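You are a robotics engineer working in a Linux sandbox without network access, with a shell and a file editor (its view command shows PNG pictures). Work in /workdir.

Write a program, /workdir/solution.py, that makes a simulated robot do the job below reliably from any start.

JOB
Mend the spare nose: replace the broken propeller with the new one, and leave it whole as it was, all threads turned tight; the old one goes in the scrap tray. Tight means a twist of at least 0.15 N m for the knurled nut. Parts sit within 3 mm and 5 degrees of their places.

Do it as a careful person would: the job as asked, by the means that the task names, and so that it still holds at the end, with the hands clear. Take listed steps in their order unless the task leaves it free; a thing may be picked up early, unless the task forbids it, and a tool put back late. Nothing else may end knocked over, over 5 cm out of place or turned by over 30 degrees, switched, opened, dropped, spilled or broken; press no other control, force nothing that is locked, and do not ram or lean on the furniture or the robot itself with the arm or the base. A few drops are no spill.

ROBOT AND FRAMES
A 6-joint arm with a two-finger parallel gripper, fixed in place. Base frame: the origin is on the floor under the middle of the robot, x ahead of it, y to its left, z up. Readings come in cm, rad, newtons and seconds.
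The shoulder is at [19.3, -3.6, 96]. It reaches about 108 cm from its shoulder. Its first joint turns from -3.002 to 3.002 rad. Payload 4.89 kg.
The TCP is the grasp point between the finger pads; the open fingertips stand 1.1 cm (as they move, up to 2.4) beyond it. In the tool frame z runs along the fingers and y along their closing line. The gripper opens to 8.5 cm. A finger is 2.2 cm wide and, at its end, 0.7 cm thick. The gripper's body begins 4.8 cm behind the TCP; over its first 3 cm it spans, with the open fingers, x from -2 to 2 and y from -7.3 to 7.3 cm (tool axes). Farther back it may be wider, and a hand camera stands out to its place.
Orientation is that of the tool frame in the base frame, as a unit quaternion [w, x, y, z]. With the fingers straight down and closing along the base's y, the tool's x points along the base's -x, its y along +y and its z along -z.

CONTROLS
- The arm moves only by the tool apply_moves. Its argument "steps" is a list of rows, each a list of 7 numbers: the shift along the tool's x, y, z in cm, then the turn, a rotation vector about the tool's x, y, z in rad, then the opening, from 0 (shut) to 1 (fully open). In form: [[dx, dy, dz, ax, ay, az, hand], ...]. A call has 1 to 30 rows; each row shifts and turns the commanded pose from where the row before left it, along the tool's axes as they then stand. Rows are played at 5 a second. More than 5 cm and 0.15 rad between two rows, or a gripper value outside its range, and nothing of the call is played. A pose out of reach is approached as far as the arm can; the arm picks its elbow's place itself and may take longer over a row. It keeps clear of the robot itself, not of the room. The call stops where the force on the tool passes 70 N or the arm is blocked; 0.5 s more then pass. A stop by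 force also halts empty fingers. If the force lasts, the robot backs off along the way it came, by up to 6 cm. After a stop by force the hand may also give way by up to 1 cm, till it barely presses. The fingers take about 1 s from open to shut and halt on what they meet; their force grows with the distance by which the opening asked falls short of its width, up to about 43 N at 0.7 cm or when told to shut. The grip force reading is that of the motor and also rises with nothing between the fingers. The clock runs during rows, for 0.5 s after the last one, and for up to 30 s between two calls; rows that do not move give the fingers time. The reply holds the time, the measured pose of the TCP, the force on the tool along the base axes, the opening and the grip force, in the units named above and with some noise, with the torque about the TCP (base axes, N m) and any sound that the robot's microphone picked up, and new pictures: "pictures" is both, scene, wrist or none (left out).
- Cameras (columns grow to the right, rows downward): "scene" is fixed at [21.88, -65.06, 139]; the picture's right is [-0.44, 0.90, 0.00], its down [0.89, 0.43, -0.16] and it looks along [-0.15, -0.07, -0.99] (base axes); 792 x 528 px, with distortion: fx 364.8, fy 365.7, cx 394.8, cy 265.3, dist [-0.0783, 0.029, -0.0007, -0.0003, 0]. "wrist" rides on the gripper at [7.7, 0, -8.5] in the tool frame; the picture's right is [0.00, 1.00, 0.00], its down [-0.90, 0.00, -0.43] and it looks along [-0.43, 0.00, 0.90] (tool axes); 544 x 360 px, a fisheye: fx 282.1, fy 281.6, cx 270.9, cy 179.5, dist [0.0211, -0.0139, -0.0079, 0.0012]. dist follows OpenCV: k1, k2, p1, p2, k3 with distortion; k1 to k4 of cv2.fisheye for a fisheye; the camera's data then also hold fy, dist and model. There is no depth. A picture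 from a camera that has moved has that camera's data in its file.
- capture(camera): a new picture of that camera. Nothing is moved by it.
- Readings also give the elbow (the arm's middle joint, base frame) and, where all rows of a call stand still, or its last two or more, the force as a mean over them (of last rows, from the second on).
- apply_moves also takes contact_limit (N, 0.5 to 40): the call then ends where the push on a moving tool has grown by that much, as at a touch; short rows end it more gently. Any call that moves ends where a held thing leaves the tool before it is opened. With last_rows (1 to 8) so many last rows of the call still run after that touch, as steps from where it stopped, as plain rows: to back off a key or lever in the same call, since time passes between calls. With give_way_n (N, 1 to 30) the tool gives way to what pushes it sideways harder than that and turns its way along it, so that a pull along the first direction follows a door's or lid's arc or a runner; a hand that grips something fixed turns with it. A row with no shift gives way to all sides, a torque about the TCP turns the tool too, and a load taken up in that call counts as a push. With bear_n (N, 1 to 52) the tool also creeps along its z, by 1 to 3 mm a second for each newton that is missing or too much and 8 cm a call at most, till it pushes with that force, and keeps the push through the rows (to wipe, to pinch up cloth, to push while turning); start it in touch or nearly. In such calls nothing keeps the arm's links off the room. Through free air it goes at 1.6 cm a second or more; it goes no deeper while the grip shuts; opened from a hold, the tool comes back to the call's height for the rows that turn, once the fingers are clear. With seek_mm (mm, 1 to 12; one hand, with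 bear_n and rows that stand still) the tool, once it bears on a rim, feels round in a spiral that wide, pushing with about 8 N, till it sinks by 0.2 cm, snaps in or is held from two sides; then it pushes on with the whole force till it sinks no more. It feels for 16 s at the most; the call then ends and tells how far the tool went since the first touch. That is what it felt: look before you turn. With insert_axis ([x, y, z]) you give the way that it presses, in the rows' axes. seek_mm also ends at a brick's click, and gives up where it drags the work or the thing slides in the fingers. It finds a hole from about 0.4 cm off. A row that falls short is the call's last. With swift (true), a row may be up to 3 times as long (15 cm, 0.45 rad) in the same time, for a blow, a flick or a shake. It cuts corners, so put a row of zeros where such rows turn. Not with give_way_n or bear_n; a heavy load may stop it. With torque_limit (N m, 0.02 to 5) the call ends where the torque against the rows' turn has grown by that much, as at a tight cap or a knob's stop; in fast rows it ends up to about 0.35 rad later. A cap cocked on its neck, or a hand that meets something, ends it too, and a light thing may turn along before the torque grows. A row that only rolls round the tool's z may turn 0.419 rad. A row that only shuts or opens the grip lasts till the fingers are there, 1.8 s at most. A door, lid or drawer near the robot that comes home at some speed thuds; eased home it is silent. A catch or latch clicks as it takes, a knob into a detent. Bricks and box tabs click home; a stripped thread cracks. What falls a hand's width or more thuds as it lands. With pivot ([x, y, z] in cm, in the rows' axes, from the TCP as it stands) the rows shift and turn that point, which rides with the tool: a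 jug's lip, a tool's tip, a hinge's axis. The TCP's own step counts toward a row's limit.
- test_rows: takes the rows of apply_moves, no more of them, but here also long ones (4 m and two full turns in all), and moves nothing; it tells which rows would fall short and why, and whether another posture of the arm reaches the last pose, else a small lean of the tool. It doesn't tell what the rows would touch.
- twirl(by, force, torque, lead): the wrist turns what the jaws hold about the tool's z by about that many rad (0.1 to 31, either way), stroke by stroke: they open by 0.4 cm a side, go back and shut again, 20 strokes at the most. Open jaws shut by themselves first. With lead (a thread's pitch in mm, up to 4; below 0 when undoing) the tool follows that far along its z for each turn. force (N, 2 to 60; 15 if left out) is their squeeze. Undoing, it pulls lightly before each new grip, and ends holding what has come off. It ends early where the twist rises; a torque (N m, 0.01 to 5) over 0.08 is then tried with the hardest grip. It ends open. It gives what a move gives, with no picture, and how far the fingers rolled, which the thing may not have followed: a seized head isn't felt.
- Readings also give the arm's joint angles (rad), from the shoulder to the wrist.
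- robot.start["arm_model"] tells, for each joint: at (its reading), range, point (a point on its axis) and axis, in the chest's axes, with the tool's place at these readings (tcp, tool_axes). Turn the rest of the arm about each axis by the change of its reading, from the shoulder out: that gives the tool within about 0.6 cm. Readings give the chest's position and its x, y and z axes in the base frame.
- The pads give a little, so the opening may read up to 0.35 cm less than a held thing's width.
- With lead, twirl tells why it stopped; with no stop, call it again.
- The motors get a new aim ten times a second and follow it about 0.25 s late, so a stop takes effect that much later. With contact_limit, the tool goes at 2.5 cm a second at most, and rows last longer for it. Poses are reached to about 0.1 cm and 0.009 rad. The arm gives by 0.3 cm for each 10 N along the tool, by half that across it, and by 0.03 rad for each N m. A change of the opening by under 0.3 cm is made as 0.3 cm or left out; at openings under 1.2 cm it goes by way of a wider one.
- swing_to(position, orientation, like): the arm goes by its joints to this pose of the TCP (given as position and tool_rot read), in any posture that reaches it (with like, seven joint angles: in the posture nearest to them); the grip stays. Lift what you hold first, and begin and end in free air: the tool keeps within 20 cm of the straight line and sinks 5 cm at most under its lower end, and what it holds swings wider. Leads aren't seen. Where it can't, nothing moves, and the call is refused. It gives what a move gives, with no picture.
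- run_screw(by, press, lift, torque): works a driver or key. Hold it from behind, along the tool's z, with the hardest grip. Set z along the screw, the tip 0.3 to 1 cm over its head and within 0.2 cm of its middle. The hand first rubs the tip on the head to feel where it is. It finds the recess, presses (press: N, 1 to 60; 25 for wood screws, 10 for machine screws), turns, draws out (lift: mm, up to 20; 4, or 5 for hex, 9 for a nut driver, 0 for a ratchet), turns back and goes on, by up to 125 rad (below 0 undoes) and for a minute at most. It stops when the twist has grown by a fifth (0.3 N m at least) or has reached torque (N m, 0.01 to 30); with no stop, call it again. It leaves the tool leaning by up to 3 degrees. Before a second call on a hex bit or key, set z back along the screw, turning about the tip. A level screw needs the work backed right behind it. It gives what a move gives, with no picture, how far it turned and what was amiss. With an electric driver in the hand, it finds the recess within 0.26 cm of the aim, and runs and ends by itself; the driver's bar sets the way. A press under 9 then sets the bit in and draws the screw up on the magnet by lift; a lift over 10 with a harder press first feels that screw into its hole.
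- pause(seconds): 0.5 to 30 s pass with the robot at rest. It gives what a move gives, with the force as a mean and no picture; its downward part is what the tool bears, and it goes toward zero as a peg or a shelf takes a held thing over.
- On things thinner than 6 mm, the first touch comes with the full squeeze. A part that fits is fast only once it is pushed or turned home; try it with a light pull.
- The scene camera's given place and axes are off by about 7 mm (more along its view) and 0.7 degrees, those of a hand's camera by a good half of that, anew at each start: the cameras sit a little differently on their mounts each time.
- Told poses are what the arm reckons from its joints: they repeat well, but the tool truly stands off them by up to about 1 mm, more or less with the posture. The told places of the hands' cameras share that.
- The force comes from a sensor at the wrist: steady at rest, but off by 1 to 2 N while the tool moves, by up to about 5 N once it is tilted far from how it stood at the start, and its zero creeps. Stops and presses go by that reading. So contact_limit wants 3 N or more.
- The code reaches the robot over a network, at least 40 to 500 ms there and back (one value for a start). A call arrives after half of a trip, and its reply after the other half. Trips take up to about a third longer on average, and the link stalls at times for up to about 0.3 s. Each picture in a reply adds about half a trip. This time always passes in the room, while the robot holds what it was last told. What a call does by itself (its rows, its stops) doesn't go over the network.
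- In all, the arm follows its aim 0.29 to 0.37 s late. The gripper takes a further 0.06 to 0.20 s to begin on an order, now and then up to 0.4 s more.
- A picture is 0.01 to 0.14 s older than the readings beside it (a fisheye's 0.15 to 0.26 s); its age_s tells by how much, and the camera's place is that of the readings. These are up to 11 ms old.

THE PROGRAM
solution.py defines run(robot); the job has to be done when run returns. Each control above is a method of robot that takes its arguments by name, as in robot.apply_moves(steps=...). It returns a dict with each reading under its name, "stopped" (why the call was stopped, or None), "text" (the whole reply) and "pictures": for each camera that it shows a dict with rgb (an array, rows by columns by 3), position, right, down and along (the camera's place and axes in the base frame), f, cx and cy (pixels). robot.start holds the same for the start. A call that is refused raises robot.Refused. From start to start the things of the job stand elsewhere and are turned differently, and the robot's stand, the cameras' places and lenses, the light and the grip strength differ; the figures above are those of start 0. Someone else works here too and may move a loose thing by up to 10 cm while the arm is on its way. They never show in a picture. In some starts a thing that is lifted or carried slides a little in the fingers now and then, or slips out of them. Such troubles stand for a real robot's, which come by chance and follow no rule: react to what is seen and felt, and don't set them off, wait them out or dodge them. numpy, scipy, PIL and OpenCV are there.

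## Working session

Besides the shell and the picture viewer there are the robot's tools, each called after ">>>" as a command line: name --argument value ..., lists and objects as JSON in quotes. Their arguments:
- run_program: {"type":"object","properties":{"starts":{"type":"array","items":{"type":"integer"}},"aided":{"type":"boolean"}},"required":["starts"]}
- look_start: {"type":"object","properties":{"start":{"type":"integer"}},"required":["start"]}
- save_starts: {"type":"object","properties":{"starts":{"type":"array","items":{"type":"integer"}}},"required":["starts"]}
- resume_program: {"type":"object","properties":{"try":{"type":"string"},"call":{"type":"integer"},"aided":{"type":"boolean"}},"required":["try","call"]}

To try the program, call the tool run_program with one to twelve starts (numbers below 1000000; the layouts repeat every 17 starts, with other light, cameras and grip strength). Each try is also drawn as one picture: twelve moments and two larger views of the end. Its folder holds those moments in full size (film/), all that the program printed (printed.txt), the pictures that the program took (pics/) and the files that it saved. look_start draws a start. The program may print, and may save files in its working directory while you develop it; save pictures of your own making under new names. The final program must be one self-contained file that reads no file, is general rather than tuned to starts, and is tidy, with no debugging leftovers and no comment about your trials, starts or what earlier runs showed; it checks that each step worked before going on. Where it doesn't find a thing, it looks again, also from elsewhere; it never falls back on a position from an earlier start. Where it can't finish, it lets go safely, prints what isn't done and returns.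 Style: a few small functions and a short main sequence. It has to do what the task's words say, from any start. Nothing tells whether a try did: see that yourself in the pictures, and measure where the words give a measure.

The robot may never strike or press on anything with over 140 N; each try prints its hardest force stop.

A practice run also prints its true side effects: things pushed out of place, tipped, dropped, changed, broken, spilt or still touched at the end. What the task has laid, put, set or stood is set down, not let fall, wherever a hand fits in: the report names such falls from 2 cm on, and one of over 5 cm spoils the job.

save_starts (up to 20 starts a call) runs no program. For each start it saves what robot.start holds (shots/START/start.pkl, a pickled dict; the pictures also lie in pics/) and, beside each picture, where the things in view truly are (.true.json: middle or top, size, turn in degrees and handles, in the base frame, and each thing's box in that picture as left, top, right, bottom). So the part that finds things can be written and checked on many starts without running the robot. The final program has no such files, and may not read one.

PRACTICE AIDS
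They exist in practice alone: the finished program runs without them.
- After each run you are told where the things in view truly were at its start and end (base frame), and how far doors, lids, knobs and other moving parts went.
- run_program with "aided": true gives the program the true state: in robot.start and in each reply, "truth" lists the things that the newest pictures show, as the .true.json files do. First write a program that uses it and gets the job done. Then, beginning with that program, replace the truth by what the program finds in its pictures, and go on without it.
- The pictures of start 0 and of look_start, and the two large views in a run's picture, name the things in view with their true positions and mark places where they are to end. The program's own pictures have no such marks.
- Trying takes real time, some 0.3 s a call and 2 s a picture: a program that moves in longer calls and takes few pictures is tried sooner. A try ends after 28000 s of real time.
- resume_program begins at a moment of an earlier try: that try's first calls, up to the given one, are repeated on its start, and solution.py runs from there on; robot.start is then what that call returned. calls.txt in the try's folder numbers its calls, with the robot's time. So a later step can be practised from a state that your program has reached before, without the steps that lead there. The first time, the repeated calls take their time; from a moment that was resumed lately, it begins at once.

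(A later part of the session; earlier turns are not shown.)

>>> run_program --starts '[317,313,314,315,319,321]' --aided true

```text
start 317: the program ran to its end; ended at 863 s after 485 calls; force stops 0; side effects: none; picture: runs/057_start317/film.png
truly, at the start (base frame, cm): new propeller middle [31.0, -67.8, 76.5], turned -45.0 degrees; spinner cone middle [24.0, -82.0, 86.8], turned -135.0 degrees; broken propeller middle [23.0, -82.9, 83.9], turned -135.0 degrees; scrap tray top [4.9, -90.6, 74.4], turned -124.0 degrees
truly, at the end (base frame, cm): new propeller middle [31.0, -67.8, 76.5], turned -45.0 degrees; knurled nut middle [24.0, -82.0, 85.6], turned -135.0 degrees; spinner cone middle [5.7, -66.6, 76.3], turned -2.0 degrees; broken propeller middle [23.0, -82.9, 83.9], turned -135.0 degrees; scrap tray top [4.9, -90.6, 74.4], turned -124.0 degrees; red tape gun middle [40.8, -58.6, 76.9], turned -43.0 degrees; scrap tray middle [4.9, -90.6, 75.3], turned -124.0 degrees
truly, parts that move: brown carton right top flap turns from 90 (shut) to 0 (open) degrees: -0 at the start, -0 to -0 on the way, -0 at the end; brown carton right wall turns from 90 (shut) to 0 (open) degrees: 2 at the start, 2 to 2 on the way, 2 at the end; brown carton right bottom flap turns from 90 (shut) to 0 (open) degrees: -0 at the start, -0 to -0 on the way, -0 at the end; brown carton back wall turns from 90 (shut) to 0 (open) degrees: 178 at the start, 178 to 178 on the way, 178 at the end; brown carton back bottom flap turns from 90 (shut) to 0 (open) degrees: 0 at the start, 0 to 0 on the way, 0 at the end; brown carton back top flap turns from 90 (shut) to 0 (open) degrees: 0 at the start, 0 to 0 on the way, 0 at the end
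[68] DROPPED spinner cone u -9.5 v 1.9 z [72.5, 78.9] tilt 120 yaw 86.0
[159]    recovered in 91 u -14.4 v -6.4 z [74.8, 79.3] tilt 0 yaw -167.0
[184] DROPPED spinner cone u -17.6 v -13.0 z [72.5, 79.0] tilt 119 yaw 63.0
[281]    recovered in 97 u -14.5 v -6.5 z [74.8, 79.3] tilt 0 yaw -26.0
[306] DROPPED spinner cone u -8.2 v 5.4 z [72.2, 79.2] tilt 120 yaw 13.0
[403]    recovered in 97 u -14.5 v -6.5 z [74.8, 79.3] tilt 0 yaw 2.0
[428] DROPPED spinner cone u -12.4 v -5.6 z [74.8, 79.3] tilt 0 yaw -8.0
[462]    recovered in 34 u -14.4 v -6.4 z [74.8, 79.3] tilt 0 yaw 37.0
[481] FAILED it slipped out of the fingers

start 313: the program ran to its end; ended at 512 s after 221 calls; force stops 0; side effects: prop spinner on the floor; picture: runs/057_start313/film.png
truly, at the start (base frame, cm): new propeller middle [54.9, -26.0, 76.5], turned 0.0 degrees; spinner cone middle [59.9, -41.0, 86.8], turned -90.0 degrees; broken propeller middle [59.9, -42.3, 83.9], turned -90.0 degrees; scrap tray top [49.5, -59.1, 74.4], turned -87.0 degrees
truly, at the end (base frame, cm): new propeller middle [54.9, -26.0, 76.5], turned 0.0 degrees; knurled nut middle [59.9, -41.0, 85.6], turned -90.0 degrees; spinner cone middle [-21.3, -73.4, 2.3], turned -77.0 degrees; broken propeller middle [59.9, -42.3, 83.9], turned -90.0 degrees; scrap tray top [49.5, -59.1, 74.4], turned -87.0 degrees; red tape gun middle [55.3, -12.6, 76.9], turned 2.0 degrees; scrap tray middle [49.5, -59.1, 75.3], turned -87.0 degrees
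truly, parts that move: brown carton right wall turns from 90 (shut) to 0 (open) degrees: 2 at the start, 2 to 2 on the way, 2 at the end; brown carton right top flap turns from 90 (shut) to 0 (open) degrees: -0 at the start, -0 to -0 on the way, -0 at the end; brown carton right bottom flap turns from 90 (shut) to 0 (open) degrees: -0 at the start, -0 to -0 on the way, -0 at the end; brown carton back wall turns from 90 (shut) to 0 (open) degrees: 178 at the start, 178 to 178 on the way, 178 at the end; brown carton back top flap turns from 90 (shut) to 0 (open) degrees: 0 at the start, 0 to 0 on the way, 0 at the end; brown carton back bottom flap turns from 90 (shut) to 0 (open) degrees: 0 at the start, 0 to 0 on the way, 0 at the end; brown carton front bottom flap turns from 90 (shut) to 0 (open) degrees: 0 at the start, 0 to 0 on the way, 0 at the end; brown carton left top flap turns from 90 (shut) to 0 (open) degrees: 0 at the start, 0 to 0 on the way, 0 at the end
[39] DROPPED spinner cone u -7.3 v -10.1 z [72.4, 79.0] tilt 119 yaw -154.0
[106]    recovered in 67 u -14.5 v -6.3 z [74.8, 79.3] tilt 0 yaw 48.0
[123] DROPPED spinner cone u -14.3 v -10.4 z [72.6, 78.7] tilt 119 yaw 81.0
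[173]    recovered in 50 u -14.5 v -6.2 z [74.8, 79.3] tilt 0 yaw 125.0
[190] DROPPED spinner cone u -81.2 v -32.7 z [0.0, 4.5] tilt 0 yaw -77.0
[218] FAILED the spinner cone is nowhere to be seen

start 314: the program ran to its end; ended at 396 s after 182 calls; force stops 0; side effects: none; picture: runs/057_start314/film.png
truly, at the start (base frame, cm): new propeller middle [59.9, -31.0, 76.5], turned 0.0 degrees; spinner cone middle [64.9, -46.0, 86.8], turned -90.0 degrees; broken propeller middle [64.9, -47.3, 83.9], turned -90.0 degrees; scrap tray top [63.7, -67.7, 74.4], turned -89.0 degrees; red tape gun middle [60.3, -17.6, 76.9], turned 2.0 degrees; brown carton back wall middle [57.4, 4.3, 75.0], turned to 178.0 degrees (shut 90.0, open 0.0); brown carton back bottom flap middle [49.5, 4.3, 75.0], turned to 0.0 degrees (shut 90.0, open 0.0); brown carton back top flap middle [65.3, 4.3, 75.0], turned to 0.0 degrees (shut 90.0, open 0.0)
truly, at the end (base frame, cm): new propeller middle [59.9, -31.0, 76.5], turned 0.0 degrees; knurled nut middle [64.9, -46.0, 85.6], turned -90.0 degrees; spinner cone middle [50.9, -52.2, 77.1], turned 175.0 degrees; broken propeller middle [64.9, -47.3, 83.9], turned -90.0 degrees; scrap tray top [63.7, -67.8, 74.4], turned -89.0 degrees; red tape gun middle [60.3, -17.6, 76.9], turned 2.0 degrees
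truly, parts that move: brown carton back wall turns from 90 (shut) to 0 (open) degrees: 178 at the start, 178 to 178 on the way, 178 at the end; brown carton back bottom flap turns from 90 (shut) to 0 (open) degrees: 0 at the start, 0 to 0 on the way, 0 at the end; brown carton back top flap turns from 90 (shut) to 0 (open) degrees: 0 at the start, 0 to 0 on the way, 0 at the end; brown carton right wall turns from 90 (shut) to 0 (open) degrees: 2 at the start, 2 to 2 on the way, 2 at the end; brown carton right top flap turns from 90 (shut) to 0 (open) degrees: -0 at the start, -0 to -0 on the way, -0 at the end; brown carton right bottom flap turns from 90 (shut) to 0 (open) degrees: -0 at the start, -0 to -0 on the way, -0 at the end
[48] DROPPED spinner cone u -8.7 v -3.9 z [74.0, 78.6] tilt 0 yaw -94.0
[78]    recovered in 30 u -14.3 v -6.2 z [74.8, 79.3] tilt 0 yaw 176.0
[97] DROPPED spinner cone u -7.0 v -9.0 z [72.1, 79.2] tilt 119 yaw 157.0
[140] spinner cone: it slipped out of the fingers
[165]    recovered in 68 u -14.3 v -6.1 z [74.8, 79.3] tilt 0 yaw 150.0
[177] FAILED it slipped out of the fingers

start 315: the program ran to its end; ended at 314 s after 197 calls; force stops 0; side effects: prop spinner on the floor; picture: runs/057_start315/film.png
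truly, at the start (base frame, cm): new propeller middle [27.5, -71.3, 76.5], turned -45.0 degrees; spinner cone middle [20.4, -85.5, 86.8], turned -135.0 degrees; broken propeller middle [19.5, -86.4, 83.9], turned -135.0 degrees; scrap tray top [1.2, -92.2, 74.4], turned -120.0 degrees
truly, at the end (base frame, cm): new propeller middle [27.5, -71.3, 76.5], turned -45.0 degrees; thick washer middle [20.4, -85.5, 84.7], turned -135.0 degrees; knurled nut middle [20.4, -85.5, 85.6], turned -135.0 degrees; spinner cone middle [-53.3, -61.3, 1.7], turned 81.0 degrees; broken propeller middle [19.5, -86.4, 83.9], turned -135.0 degrees; scrap tray top [1.2, -92.2, 74.4], turned -120.0 degrees; red tape gun middle [37.2, -62.1, 76.9], turned -43.0 degrees; scrap tray middle [1.2, -92.2, 75.3], turned -120.0 degrees
truly, parts that move: brown carton right wall turns from 90 (shut) to 0 (open) degrees: 2 at the start, 2 to 2 on the way, 2 at the end; brown carton right top flap turns from 90 (shut) to 0 (open) degrees: -0 at the start, -0 to -0 on the way, -0 at the end; brown carton right bottom flap turns from 90 (shut) to 0 (open) degrees: -0 at the start, -0 to -0 on the way, -0 at the end; brown carton back wall turns from 90 (shut) to 0 (open) degrees: 178 at the start, 178 to 178 on the way, 178 at the end; brown carton back top flap turns from 90 (shut) to 0 (open) degrees: 0 at the start, 0 to 0 on the way, 0 at the end; brown carton back bottom flap turns from 90 (shut) to 0 (open) degrees: 0 at the start, 0 to 0 on the way, 0 at the end; brown carton left bottom flap turns from 90 (shut) to 0 (open) degrees: 0 at the start, 0 to 0 on the way, 0 at the end; brown carton front bottom flap turns from 90 (shut) to 0 (open) degrees: 0 at the start, 0 to 0 on the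 way, 0 at the end
[57] DROPPED spinner cone u -18.9 v -1.0 z [72.2, 79.2] tilt 118 yaw -158.0
[118] spinner cone: something is in the way
[152] spinner cone: it slipped out of the fingers
[193] FAILED the spinner cone is nowhere to be seen

start 319: the program ran to its end; ended at 751 s after 338 calls; force stops 0; side effects: prop spinner on the floor; picture: runs/057_start319/film.png
truly, at the start (base frame, cm): new propeller middle [24.0, -60.7, 76.5], turned -45.0 degrees; spinner cone middle [16.9, -74.9, 86.8], turned -135.0 degrees; broken propeller middle [15.9, -75.8, 83.9], turned -135.0 degrees; scrap tray top [-2.5, -84.4, 74.4], turned -139.0 degrees
truly, at the end (base frame, cm): new propeller middle [24.0, -60.7, 76.5], turned -45.0 degrees; knurled nut middle [16.9, -74.9, 85.6], turned -135.0 degrees; broken propeller middle [15.9, -75.8, 83.9], turned -135.0 degrees; scrap tray top [-2.5, -84.4, 74.4], turned -139.0 degrees; red tape gun middle [33.7, -51.5, 76.9], turned -43.0 degrees; scrap tray middle [-2.5, -84.4, 75.3], turned -139.0 degrees
truly, parts that move: brown carton right wall turns from 90 (shut) to 0 (open) degrees: 2 at the start, 2 to 2 on the way, 2 at the end; brown carton right top flap turns from 90 (shut) to 0 (open) degrees: -0 at the start, -0 to -0 on the way, -0 at the end; brown carton right bottom flap turns from 90 (shut) to 0 (open) degrees: -0 at the start, -0 to -0 on the way, -0 at the end; brown carton back wall turns from 90 (shut) to 0 (open) degrees: 178 at the start, 178 to 178 on the way, 178 at the end; brown carton back top flap turns from 90 (shut) to 0 (open) degrees: 0 at the start, 0 to 0 on the way, 0 at the end; brown carton back bottom flap turns from 90 (shut) to 0 (open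) degrees: 0 at the start, 0 to 0 on the way, 0 at the end; brown carton left bottom flap turns from 90 (shut) to 0 (open) degrees: 0 at the start, 0 to 0 on the way, 0 at the end; brown carton left wall turns from 90 (shut) to 0 (open) degrees: 2 at the start, 2 to 2 on the way, 2 at the end
[48] DROPPED spinner cone u -9.0 v -1.0 z [72.2, 79.4] tilt 127 yaw -160.0
[68] spinner cone: the arm did not get there
[94] spinner cone: the arm did not get there
[120] spinner cone: the arm did not get there
[146] spinner cone: the arm did not get there
[150] spinner cone: it slipped out of the fingers
[185] spinner cone: the arm did not get there
[218] spinner cone: the arm did not get there
[251] spinner cone: the arm did not get there
[284] spinner cone: the arm did not get there
[304] spinner cone: it slipped out of the fingers
[335] FAILED the spinner cone is nowhere to be seen

start 321: the program ran to its end; ended at 732 s after 386 calls; force stops 0; side effects: prop spinner on the floor; picture: runs/057_start321/film.png
truly, at the start (base frame, cm): new propeller middle [27.5, -71.4, 76.5], turned -45.0 degrees; spinner cone middle [20.4, -85.5, 86.8], turned -135.0 degrees; broken propeller middle [19.5, -86.4, 83.9], turned -135.0 degrees; scrap tray top [6.9, -97.5, 74.4], turned -130.0 degrees
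truly, at the end (base frame, cm): new propeller middle [27.5, -71.4, 76.5], turned -45.0 degrees; knurled nut middle [20.4, -85.5, 85.6], turned -135.0 degrees; broken propeller middle [19.5, -86.4, 83.9], turned -135.0 degrees; scrap tray top [6.9, -97.5, 74.4], turned -130.0 degrees; red tape gun middle [37.2, -62.1, 76.9], turned -43.0 degrees; scrap tray middle [6.9, -97.5, 75.3], turned -130.0 degrees
truly, parts that move: brown carton left wall turns from 90 (shut) to 0 (open) degrees: 2 at the start, 2 to 2 on the way, 2 at the end; brown carton left top flap turns from 90 (shut) to 0 (open) degrees: 0 at the start, 0 to 0 on the way, 0 at the end; brown carton left bottom flap turns from 90 (shut) to 0 (open) degrees: 0 at the start, 0 to 0 on the way, 0 at the end; brown carton front top flap turns from 90 (shut) to 0 (open) degrees: 0 at the start, 0 to 0 on the way, 0 at the end; brown carton front bottom flap turns from 90 (shut) to 0 (open) degrees: 0 at the start, 0 to 0 on the way, 0 at the end; brown carton back wall turns from 90 (shut) to 0 (open) degrees: 178 at the start, 178 to 178 on the way, 178 at the end; brown carton back top flap turns from 90 (shut) to 0 (open) degrees: 0 at the start, 0 to 0 on the way, 0 at the end; brown carton back bottom flap turns from 90 (shut) to 0 (open) degrees: 0 at the start, 0 to 0 on the way, 0 at the end
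[72] DROPPED spinner cone u -9.1 v -3.2 z [72.5, 78.9] tilt 119 yaw -109.0
[126] spinner cone: something is in the way
[199]    recovered in 127 u -14.5 v -6.0 z [74.8, 79.3] tilt 0 yaw 89.0
[224] DROPPED spinner cone u -13.2 v -5.7 z [74.8, 79.3] tilt 0 yaw 90.0
[258]    recovered in 34 u -14.5 v -6.2 z [74.8, 79.3] tilt 0 yaw 120.0
[283] DROPPED spinner cone u -9.4 v -4.2 z [74.0, 78.5] tilt 0 yaw 121.0
[317]    recovered in 34 u -14.5 v -6.0 z [74.8, 79.3] tilt 0 yaw 30.0
[342] DROPPED spinner cone u -27.0 v -14.9 z [-1.8, 5.2] tilt 119 yaw 97.0
[382] FAILED the spinner cone is nowhere to be seen
```

```bash
cd /workdir && sed 's/np.float64//g' runs/057_start319/log.txt | awk '/DROPPED/{f=1} f' | grep -v "  pic" | cut -c1-260 | sed -n '2,32p'; echo; for s in 315 321; do sed 's/np.float64//g' runs/057_start$s/log.txt | grep -B9 "PRINT spinner cone: something is in the way$" | cut -c1-200; done
```

```text
SIGHT spinner cone [ 15.17 -74.41  73.76] 
  #50 apply 86.1 [15.17, -74.47, 92.74] [-0.1, 0.0, 0.4] 0.01 8.52 q7 -1.6 
  #52 apply 92.0 [10.56, -69.51, 92.77] [0.5, 0.0, -0.1] 0.0 8.52 q7 1.5 
  #54 apply 97.9 [10.58, -69.54, 92.78] [-0.1, 0.1, 0.3] 0.0 8.52 q7 -1.6 
 -> sight [ 10.4  -69.76  74.22] [0. 0. 0.]
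    truth [9.8, -69.3, 75.8] [72.2, 79.4] -160.0 127
FIT_SHAPE ['red' '1.85' '4.25' '3' '2.08' '1.0' '1.1' '0.6'] [ 10.4  -69.76  75.62] 
 -> fit_shape (array([ 11.17, -70.24,  77.01]), (5.699127090812778), 2.3600000000000003)
BEST_STANCE spinner cone {'liked': 0.45}
 -> best_stance ((5.699127090812778), 0.45)
GRASP spinner cone [ 10.58 -69.86  74.9 ] [5.7  0.45] 
  #57 apply 100.5 [10.58, -69.54, 92.79] [0.4, 0.3, 0.2] 0.0 5.44 q7 -1.6 
  #58 apply 102.3 [7.46, -67.78, 92.7] [0.3, 0.0, 0.1] 0.0 5.44 q7 -1.2 
  #59 apply 106.6 [7.5, -67.8, 84.76] [0.1, 0.5, 0.2] 0.0 5.44 q7 -1.3 {'contact_limit': 10}
  #60 apply 110.2 [9.67, -69.26, 79.38] [-0.2, 0.4, 0.7] 0.0 5.44 q7 -1.2 {'contact_limit': 5}
  #61 apply 113.4 [10.26, -69.6, 78.05] [-0.2, 0.0, 0.1] 0.01 5.44 q7 -1.2 {'contact_limit': 4}
  #62 apply 115.5 [10.26, -69.6, 78.05] [0.0, -0.2, 0.5] 0.02 3.96 q7 -1.2 
  #63 apply 118.3 [8.8, -68.66, 81.56] [-0.2, 0.2, -0.3] 0.0 3.96 q7 -1.3 
  #64 apply 120.5 [8.78, -68.61, 92.81] [-0.1, 0.7, -0.6] -0.01 3.88 q7 -1.1 
LOWER [  2.29 -69.08  75.06] 
  #66 apply 122.8 [-0.54, -67.95, 92.75] [0.1, 0.5, 0.1] 0.02 3.88 q7 -1.5 
  #67 apply 125.0 [-0.57, -67.92, 89.85] [-0.2, 0.1, 0.6] 0.02 3.88 q7 -1.6 {'contact_limit': 10} out of reach, approached as far as the arm can: row 7 (row 7: the arm would meet the robot's body; short by 0.4 cm and 0.035 rad)
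  #68 apply 126.0 [-0.56, -67.92, 89.87] [-0.2, 0.2, 0.4] 0.01 3.88 q7 -1.6 {'contact_limit': 10} out of reach, approached as far as the arm can: row 1 (row 1: the arm would meet the robot's body; short by 0.5 cm and 0.035 rad)
PRINT spinner cone: the arm did not get there
PARK spinner cone 
LOWER [  2.29 -69.08  74.56] 
  #69 apply 127.2 [-0.56, -67.91, 89.95] [0.1, 0.2, 0.2] 0.01 3.88 q7 -1.6  out of reach, approached as far as the arm can: row 2 (row 2: the arm would meet the robot's body; short by 0.4 cm and 0.0 rad)
  #70 apply 128.7 [-0.58, -67.92, 92.8] [-0.4, 0.1, -0.4] -0.01 3.88 q7 -1.5 
  #71 apply 132.7 [4.42, -66.93, 92.81] [-0.5, 0.4, 0.6] 0.0 3.88 q7 0.6 
  #72 apply 136.3 [4.47, -66.91, 86.61] [-0.2, 0.5, -0.5] -0.01 3.88 q7 0.6 {'contact_limit': 10}
  #73 apply 140.0 [2.63, -68.86, 81.1] [-0.3, 0.5, 0.0] -0.01 3.88 q7 0.6 {'contact_limit': 5}

  #107 apply 170.2 [5.1, -79.41, 78.64] [-1.4, 0.9, 0.8] 0.03 5.44 q7 -1.5 {'contact_limit': 4}
  #108 apply 172.0 [5.1, -79.41, 78.64] [-0.8, 1.1, 0.5] 0.01 3.96 q7 -1.5 
  #109 apply 174.7 [3.48, -78.78, 82.26] [-0.4, 1.3, 0.3] -0.04 3.96 q7 -1.6 
  #111 apply 176.8 [3.56, -78.85, 92.91] [0.0, 0.5, -1.2] 0.0 3.88 q7 -1.4 
  test would fall short: row 3, 4, 5, 6 (row 3: joint 3 at its end (1 is at the shoulder); short by 1.1 cm and 0.227 
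  test would fall short: row 3, 4, 5, 6 (row 3: joint 3 at its end (1 is at the shoulder); short by 1.2 cm and 0.209 
LOWER [  4.3  -79.73  76.57] 
  #116 apply 179.2 [12.66, -79.23, 92.89] [-0.2, -0.2, -0.8] 0.01 3.88 q7 -1.7 
  #118 apply 184.0 [12.74, -79.29, 84.02] [1.7, -1.7, 0.0] -0.2 3.88 q7 -1.3 {'contact_limit': 10}
PRINT spinner cone: something is in the way
  #115 apply 218.8 [5.59, -79.71, 78.22] [-0.5, -0.2, -1.4] 0.04 5.44 q7 -1.5 {'contact_limit': 4}
  #116 apply 220.8 [5.58, -79.71, 78.24] [-0.2, -0.5, -1.5] 0.06 3.84 q7 -1.5 
  #117 apply 223.7 [3.97, -79.04, 81.87] [-0.4, -0.9, -1.9] 0.07 3.84 q7 -1.5 
  #119 apply 226.4 [3.97, -79.05, 92.67] [0.2, 0.4, -0.4] -0.01 3.84 q7 -1.4 
  test would fall short: row 3, 4, 5, 6 (row 3: joint 3 at its end (1 is at the shoulder); short by 1.2 cm and 0.227 
  test would fall short: row 3, 4, 5, 6 (row 3: joint 3 at its end (1 is at the shoulder); short by 1.2 cm and 0.209 
LOWER [  4.41 -79.8   76.42] 
  #124 apply 229.4 [12.83, -79.27, 92.75] [-0.1, 0.1, -0.5] 0.0 3.84 q7 -1.7 
  #126 apply 234.6 [12.69, -79.35, 83.89] [-2.2, 4.5, 5.0] 0.4 3.84 q7 -1.4 {'contact_limit': 10}
PRINT spinner cone: something is in the way
```

```bash
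cd /workdir; ls; cat build.sh; wc -l src/*; cat src/a_vision.py
```

```text
__pycache__
build.sh
dev
pics
runs
shots
solution.py
src
start0
#!/bin/sh
cd /workdir; cat src/a_vision.py src/b_job.py "$@" > solution.py && python3 -m py_compile solution.py && wc -l solution.py
  327 src/a_vision.py
  677 src/b_job.py
 1004 total
"""Mend the spare nose: cone, nut, washer and broken propeller off; new propeller, washer, nut and cone on.

Lengths are in cm, angles in rad, places in the base frame.
"""
from collections import namedtuple
from contextlib import suppress
from itertools import combinations, islice, product

import cv2
import numpy as np
from scipy.optimize import least_squares
from scipy.spatial.transform import Rotation

# width: across the grip; seat: its underside below the shaft's tip when fitted;
# hold, mark: height over its underside of the fingertips, and of what the camera measures
Part = namedtuple("Part", "name width seat hold mark")
CONE = Part("spinner cone", 3.94, 2.5, 0.6, 1.4)
NUT = Part("knurled nut", 2.38, 1.9, 0.1, 0.8)
WASHER = Part("washer", 2.08, 2.6, 0.1, 0.7)
OLD = Part("broken propeller", 1.9, 3.6, 0.15, 1.0)
NEW = Part("new propeller", 1.9, 3.6, 0.15, 0.6)
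# foot: the middle of a part's underside; run: from a propeller's hub to a whole tip
Sighting = namedtuple("Sighting", "foot run views")
BLADE = 9.1                                   # hub to the middle of an orange tip
# taper: the higher, the more like a cylinder; on its side: the tilt of its axis, where along that it is gripped,
# and how far the hand leans to right it; steady: the most tilt from which it falls back onto its base
Shape = namedtuple("Shape", "colour radius height taper lying belly lean steady")
SHAPES = {CONE: Shape("red", 1.85, 4.25, 3, 2.08, 1.0, 1.1, 0.6),
          NUT: Shape("blue", 1.1, 0.9, 60, np.pi / 2, 0.45, 0.55, 1.1)}
NOSE_HEIGHT = 13.0                            # bench to the shaft's tip
USUAL_BENCH = 75.0                            # only aims the first look
Box = namedtuple("Box", "middle heading size")
TRAY, RACK, CRADLE = (24.5, 9.5, 2.6), (17.0, 5.2, 0.8), (13.0, 13.0, 1.2)
RACK_PEGS, RACK_SPOTS = (0.75, 5.8), (-6.2, -1.6, 3.3)         # along the rack, from its middle
LEAFLET = 15.0                                # it stands this far behind the shaft, seen from the rack
# hue from, hue to (degrees), least saturation (wood: over the bench's), least brightness
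COLOURS = {"red": (-18, 11.5, 0.55, 0.2), "orange": (11.5, 27, 0.52, 0.4), "yellow": (30, 52, 0.8, 0.35),
           "blue": (-170, -120, 0.4, 0.1), "wood": (22, 55, 0.12, 0.55)}
UP = np.array([0.0, 0.0, 1.0])
DOWN = np.diag([-1.0, 1.0, -1.0])             # tool axes: fingers down, camera looking along +x


class Trouble(Exception):
    """A step did not come out as it should."""


class Lost(Trouble):
    """A thing was looked for everywhere, in vain."""


class Slipped(Trouble):
    """The held part has left the fingers."""


# ---------------------------------------------------------------- geometry

def way(angle):
    return np.stack([np.cos(angle), np.sin(angle), 0.0 * angle], -1)


def bearing(vector):
    return np.arctan2(vector[1], vector[0])


def wrap(angle, period=2 * np.pi):
    return (angle + period / 2) % period - period / 2


def at(point, z):
    return np.array([point[0], point[1], z], float)


def apart(a, b):
    return np.hypot(a[0] - b[0], a[1] - b[1])


def unit(vectors):
    return vectors / np.linalg.norm(vectors, axis=-1, keepdims=True)


def turn(vector):
    return Rotation.from_rotvec(vector).as_matrix()


def facing(heading, pitch=0.0, roll=0.0):
    """Turn to a heading; pitch raises the front, roll the left side."""
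    return Rotation.from_euler("ZXY", [heading, roll, -pitch]).as_matrix()


def upright(axes):
    """The nearest tool axes with the fingers straight down."""
    across = np.cross(axes[:, 2], -UP)
    return turn(across / np.sinc(np.arccos(min(1, -axes[2, 2])) / np.pi)) @ axes


def outside(box, places):
    """How far these places lie outside a box, seen from above; below zero inside it."""
    return (abs((places - box.middle) @ facing(box.heading))[..., :2] - np.array(box.size[:2]) / 2).max(-1)


def fingertips(gap):
    """How far the fingertips stand beyond the TCP."""
    return np.interp(gap, [0, 2.1, 3.6, 5.3, 8.5], [2.43, 2.4, 2.29, 2.04, 1.1])


# ---------------------------------------------------------------- seeing

class View:
    """One picture with its camera; `mount` corrects the camera's told place and axes."""

    def __init__(self, picture, mount=np.zeros(6)):
        self.rgb = picture["rgb"]
        self.white = np.percentile(self.rgb.max(2), 80) / 255
        self.clear = np.ones(self.rgb.shape[:2])                   # what the hand does not hide
        self.clear[int(0.57 * len(self.clear)):] = 0
        self.lens = np.array([[picture["f"], 0, picture["cx"]],
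                              [0, picture.get("fy", picture["f"]), picture["cy"]], [0, 0, 1.0]])
        self.dist = np.array(picture.get("dist", np.zeros(5)), float)
        self.model = cv2.fisheye if picture.get("model") == "fisheye" else cv2
        axes = np.array([picture["right"], picture["down"], picture["along"]], float).T
        self.told = np.array(picture["position"], float), Rotation.from_matrix(axes).as_matrix()
        self.remount(mount)

    def remount(self, mount):
        self.eye = self.told[0] + self.told[1] @ mount[:3]
        self.axes = self.told[1] @ turn(mount[3:])

    def rays(self, pixels):
        flat = self.model.undistortPoints(np.array(pixels, float).reshape(-1, 1, 2), self.lens, self.dist)[:, 0]
        return unit(np.c_[flat, np.ones(len(flat))] @ self.axes.T)

    def pixels(self, points):
        local = (np.reshape(points, (-1, 1, 3)) - self.eye) @ self.axes
        local[..., 2] = np.maximum(local[..., 2], 0.01)
        pixels = self.model.projectPoints(local, np.zeros(3), np.zeros(3), self.lens, self.dist)[0]
        return pixels.reshape(*np.shape(points)[:-1], 2).astype(np.float32)

    def on_level(self, pixels, z):
        rays = self.rays(pixels)
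        return self.eye + rays * (z - self.eye[2]) / np.minimum(rays[:, 2:], -0.01)

    def sample(self, points, image=None):
        """The picture, or a map of its size, at a 2-D array of points."""
        image = self.rgb if image is None else image
        return cv2.remap(image.astype(np.float32), self.pixels(points), None, cv2.INTER_LINEAR)

    def roughness(self, points):
        """How much the brightness varies over these points: little on a bare, flat patch."""
        return self.sample(points).mean(2).std() / (255 * self.white)

    def mask(self, colour):
        hue, saturation, value = cv2.split(hsv(cv2.GaussianBlur(self.rgb, (0, 0), 0.6)))
        hue = wrap(hue, 360)
        if colour == "black":
            return (value < 0.52 * self.white) & (value * saturation < 0.09)
        if colour == "light":
            return value > 0.55 * self.white
        first, last, pale, dark = COLOURS[colour]
        if colour == "wood":
            pale += np.percentile(saturation[value > 0.7 * self.white], 30)
        return (first < hue) & (hue < last) & (saturation > pale) & (value > dark * self.white)

    def outlines(self, colour):
        mask = cv2.medianBlur(np.uint8(self.mask(colour)), 3)
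        return cv2.findContours(mask, cv2.RETR_EXTERNAL, cv2.CHAIN_APPROX_SIMPLE)[0]


def hsv(rgb):
    return cv2.cvtColor(np.float32(rgb) / 255, cv2.COLOR_RGB2HSV)


def grid(centre, half, step):
    """Level square of points round the centre: rows run with y, columns with x."""
    x, y = np.meshgrid(*[np.arange(-int(half / step), int(half / step) + 1) * step] * 2)
    return centre + np.dstack([x, y, 0 * x])


def meet(views, points):
    """Where the lines of sight to these points meet, and by how much they miss each other."""
    rays = [unit(p - v.eye) for v, p in zip(views, points)]
    across = [np.eye(3) - np.outer(ray, ray) for ray in rays]
    point = np.linalg.solve(sum(across) + 1e-9 * np.eye(3), sum(a @ v.eye for a, v in zip(across, views)))
    return point, max(np.linalg.norm(a @ (point - v.eye)) for a, v in zip(across, views))


def calibrate(views):
    """The wrist camera's mount that brings the features shared by these views onto their epipolar lines."""
    sift = cv2.SIFT_create(contrastThreshold=0.02, enable_precise_upscale=True)
    features = [sift.detectAndCompute(cv2.cvtColor(v.rgb, cv2.COLOR_RGB2GRAY), None) for v in views]
    pairs = []
    for i, j in zip(*np.triu_indices(len(views), 1)):
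        (keys_i, marks_i), (keys_j, marks_j) = features[i], features[j]
        matches = cv2.BFMatcher().knnMatch(marks_i, marks_j, k=2) if min(len(keys_i), len(keys_j)) > 1 else []
        pixels = np.array([keys_i[m.queryIdx].pt + keys_j[m.trainIdx].pt
                           for m, other in matches if m.distance < 0.7 * other.distance]).reshape(-1, 4)
        pixels = pixels[np.linalg.norm(pixels[:, :2] - pixels[:, 2:], axis=1) > 3]   # not the fingers
        if len(pixels):
            a, b = views[i], views[j]
            pairs.append((a, b, a.rays(pixels[:, :2]) @ a.axes, b.rays(pixels[:, 2:]) @ b.axes))

    def errors(mount):
        for view in views:
            view.remount(mount)
        found = [np.zeros(0)]
        for a, b, rays_a, rays_b in pairs:
            rays_a, rays_b = rays_a @ a.axes.T, rays_b @ b.axes.T
            normal_a, normal_b = np.cross(a.eye - b.eye, rays_a), np.cross(a.eye - b.eye, rays_b)
            found.append(a.lens[0, 0] * (normal_a * rays_b).sum(1) / np.sqrt((normal_a ** 2 + normal_b ** 2).sum(1)))
        return np.concatenate(found)

    mount = np.zeros(6)
    for limit, scale in ((12, 2), (2, 0.4), (1, 0.3)):
        good = abs(errors(mount)) < limit
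        mount = least_squares(lambda m: np.r_[errors(m)[good], 0.5 * m[:3], 20 * m[3:]], mount,
                              loss="cauchy", f_scale=scale, x_scale=[1, 1, 1, 0.03, 0.03, 0.03]).x
    if (abs(errors(mount)) < 1).sum() < 100:
        raise Trouble("too little in the pictures to check the camera")
    return mount


def blobs(view, colour, z, least, most):
    """Middles of the compact patches of a colour whose area, taken at height z, lies within the bounds."""
    found = []
    for outline in view.outlines(colour):
        hull = cv2.convexHull(outline)
        if cv2.contourArea(outline) > max(4, 0.6 * cv2.contourArea(hull)):
            moments = cv2.moments(hull)
            point = view.on_level([moments["m10"] / moments["m00"], moments["m01"] / moments["m00"]], z)[0]
            slant = (view.eye[2] - z) / np.linalg.norm(view.eye - point)
            if least < slant * cv2.contourArea(np.float32(view.on_level(hull, z)[:, :2])) < most:
                found.append(point)
    return found


def noses(view, z):
    """Cone-sized red patches, taken at height z, that have a yellow dome under them; likeliest first."""
    red, yellow = view.mask("red"), view.mask("yellow")
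    found = []
    for point in blobs(view, "red", z, 6, 24):
        dome = grid(point - 7.5 * UP, 3, 0.25)
        found.append((view.sample(dome, yellow).sum() / (view.sample(dome, ~red).sum() + 1), point))
    return [point for share, point in sorted(found, key=lambda f: -f[0]) if share > 0.15]


def fit_shape(views, shape, middle):
    """Base, heading (from top to base) and tilt of the standing, lying or propped shape that fits its outlines best."""
    normals, offsets = [], []
    for view in views:
        pixel, ahead = view.pixels(middle).tolist(), unit(middle - view.eye)
        rays = view.rays(max(view.outlines(shape.colour), key=lambda line: cv2.pointPolygonTest(line, pixel, True)))
        for side in unit(np.cross(way(np.arange(24) * np.pi / 12), ahead)):
            normals.append(unit(side - ahead * max(rays @ side / (rays @ ahead))))
            offsets.append(normals[-1] @ view.eye)
    heights = np.linspace(0, shape.height, 20)
    radii = shape.radius * (1 - (heights / shape.height) ** shape.taper) ** 0.5

    def errors(pose, tilt):
        along = (normals @ facing(pose[3], tilt)[:, 2])[:, None]
        return normals @ pose[:3] + (along * heights + np.sqrt(1.0001 - along ** 2) * radii).max(1) - offsets

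    fits = [(least_squares(errors, [*middle, heading], args=[tilt], loss="cauchy", f_scale=0.1), tilt)
            for heading, tilt in [(0, 0), *product(range(6), [shape.lying, shape.lying + 0.28])]]
    fit, tilt = min(fits, key=lambda found: found[0].cost)
    return fit.x[:3], fit.x[3], tilt


def rings(view, centre, half, least, brightness=0.0):
    """Middles of grey faces with a washer's rim and hole, on the centre's level; clearest first."""
    step = max(0.04, half / 300)
    points = grid(centre, half + 1.5, step)
    image = cv2.GaussianBlur(view.sample(points), (0, 0), 0.05 / step)
    along_y, along_x = np.gradient(np.log(image + 20), step, axis=(0, 1))
    score = np.zeros(image.shape[:2], np.float32)
    for x, y, _ in way(np.arange(12) * np.pi / 12):
        edge = np.float32(np.minimum(np.linalg.norm(x * along_x + y * along_y, axis=2), 3)) ** 0.5
        for radius, weight in ((1.03, 2), (-1.03, 2), (0.3, 1), (-0.3, 1), (0.67, -2), (-0.67, -2)):
            shift = np.array([[1, 0, -radius * x / step], [0, 1, -radius * y / step]])
            score += weight / 72 * cv2.warpAffine(edge, shift, edge.shape[::-1])
    _, saturation, value = cv2.split(hsv(cv2.blur(image, (int(1.4 / step),) * 2)))
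    score *= (saturation < 0.5) & (value > brightness * view.white) & (view.sample(points, view.clear) > 0.5)
    peaks = (score > least) & (score == cv2.dilate(score, np.ones((int(2 / step),) * 2)))
    return list(points[peaks][np.argsort(-score[peaks])])


def rectangle(views, colour, size, centre, half, step=0.25):
    """The best match for a box of this colour and size on the light bench, or None."""
    points = grid(centre, half + size[0] / 2, step)
    votes, seen = 0, 1e-3
    for view in views:
        box = view.mask(colour)
        votes = votes + view.sample(points, view.clear * np.where(box, 1, -1 * view.mask("light")))
        seen = seen + view.sample(points, view.clear)
    around, matches = grid(np.zeros(3), size[0] / 2 + 3, step), []
    for angle in np.radians(np.arange(0, 180, 1.5)):
        out = np.maximum(abs(around @ way(angle)) - size[0] / 2, abs(around @ way(angle + np.pi / 2)) - size[1] / 2)
        inside = np.clip(0.5 - out / step, 0, 1)
        border = (out < 1.5) * (1 - inside)
        score = cv2.filter2D(votes / seen, -1, inside / inside.sum() - border / border.sum(), borderType=0)
        score[apart(points.T, centre).T > half] = 0
        matches.append((score.max() / 2, points.reshape(-1, 3)[score.argmax()], angle))
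    score, middle, angle = max(matches, key=lambda match: match[0])
    return Box(middle, angle, size) if score > 0.55 else None


def centre(part, points):
    """The part's middle among its marks."""
    return points[1] if part is OLD else np.mean(points, 0)


def marks(view, part, near, within):
    """Where a part may be in this view, nearest first: its middle, a propeller's two tips, or its tip and hub."""
    z = near[2]
    tips = [p for p in blobs(view, "orange", z, 0.45, 2.6) if apart(p, near) < within + BLADE]
    if part is CONE:
        found = [[p] for p in blobs(view, "red", z, 8, 20)]
    elif part is NUT:
        found = [[p] for p in blobs(view, "blue", z, 1.1, 7)]
    elif part is WASHER:
        found = [[p] for p in rings(view, near, within, 0.88, brightness=0.45)]
    elif part is OLD:
        found = [[tip, hub] for tip in tips for hub in rings(view, tip, BLADE, 0.75)
                 if abs(apart(tip, hub) - BLADE) < 1.8 and all(apart(2 * hub - tip, p) > 2 for p in tips)]
    else:
        found = [[a, b] for a, b in combinations(tips, 2)
                 if abs(apart(a, b) - 2 * BLADE) < 2.5 and rings(view, (a + b) / 2, 1, 0.5)]
    found = [points for points in found if apart(centre(part, points), near) < within]
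    return sorted(found, key=lambda points: apart(centre(part, points), near))
```

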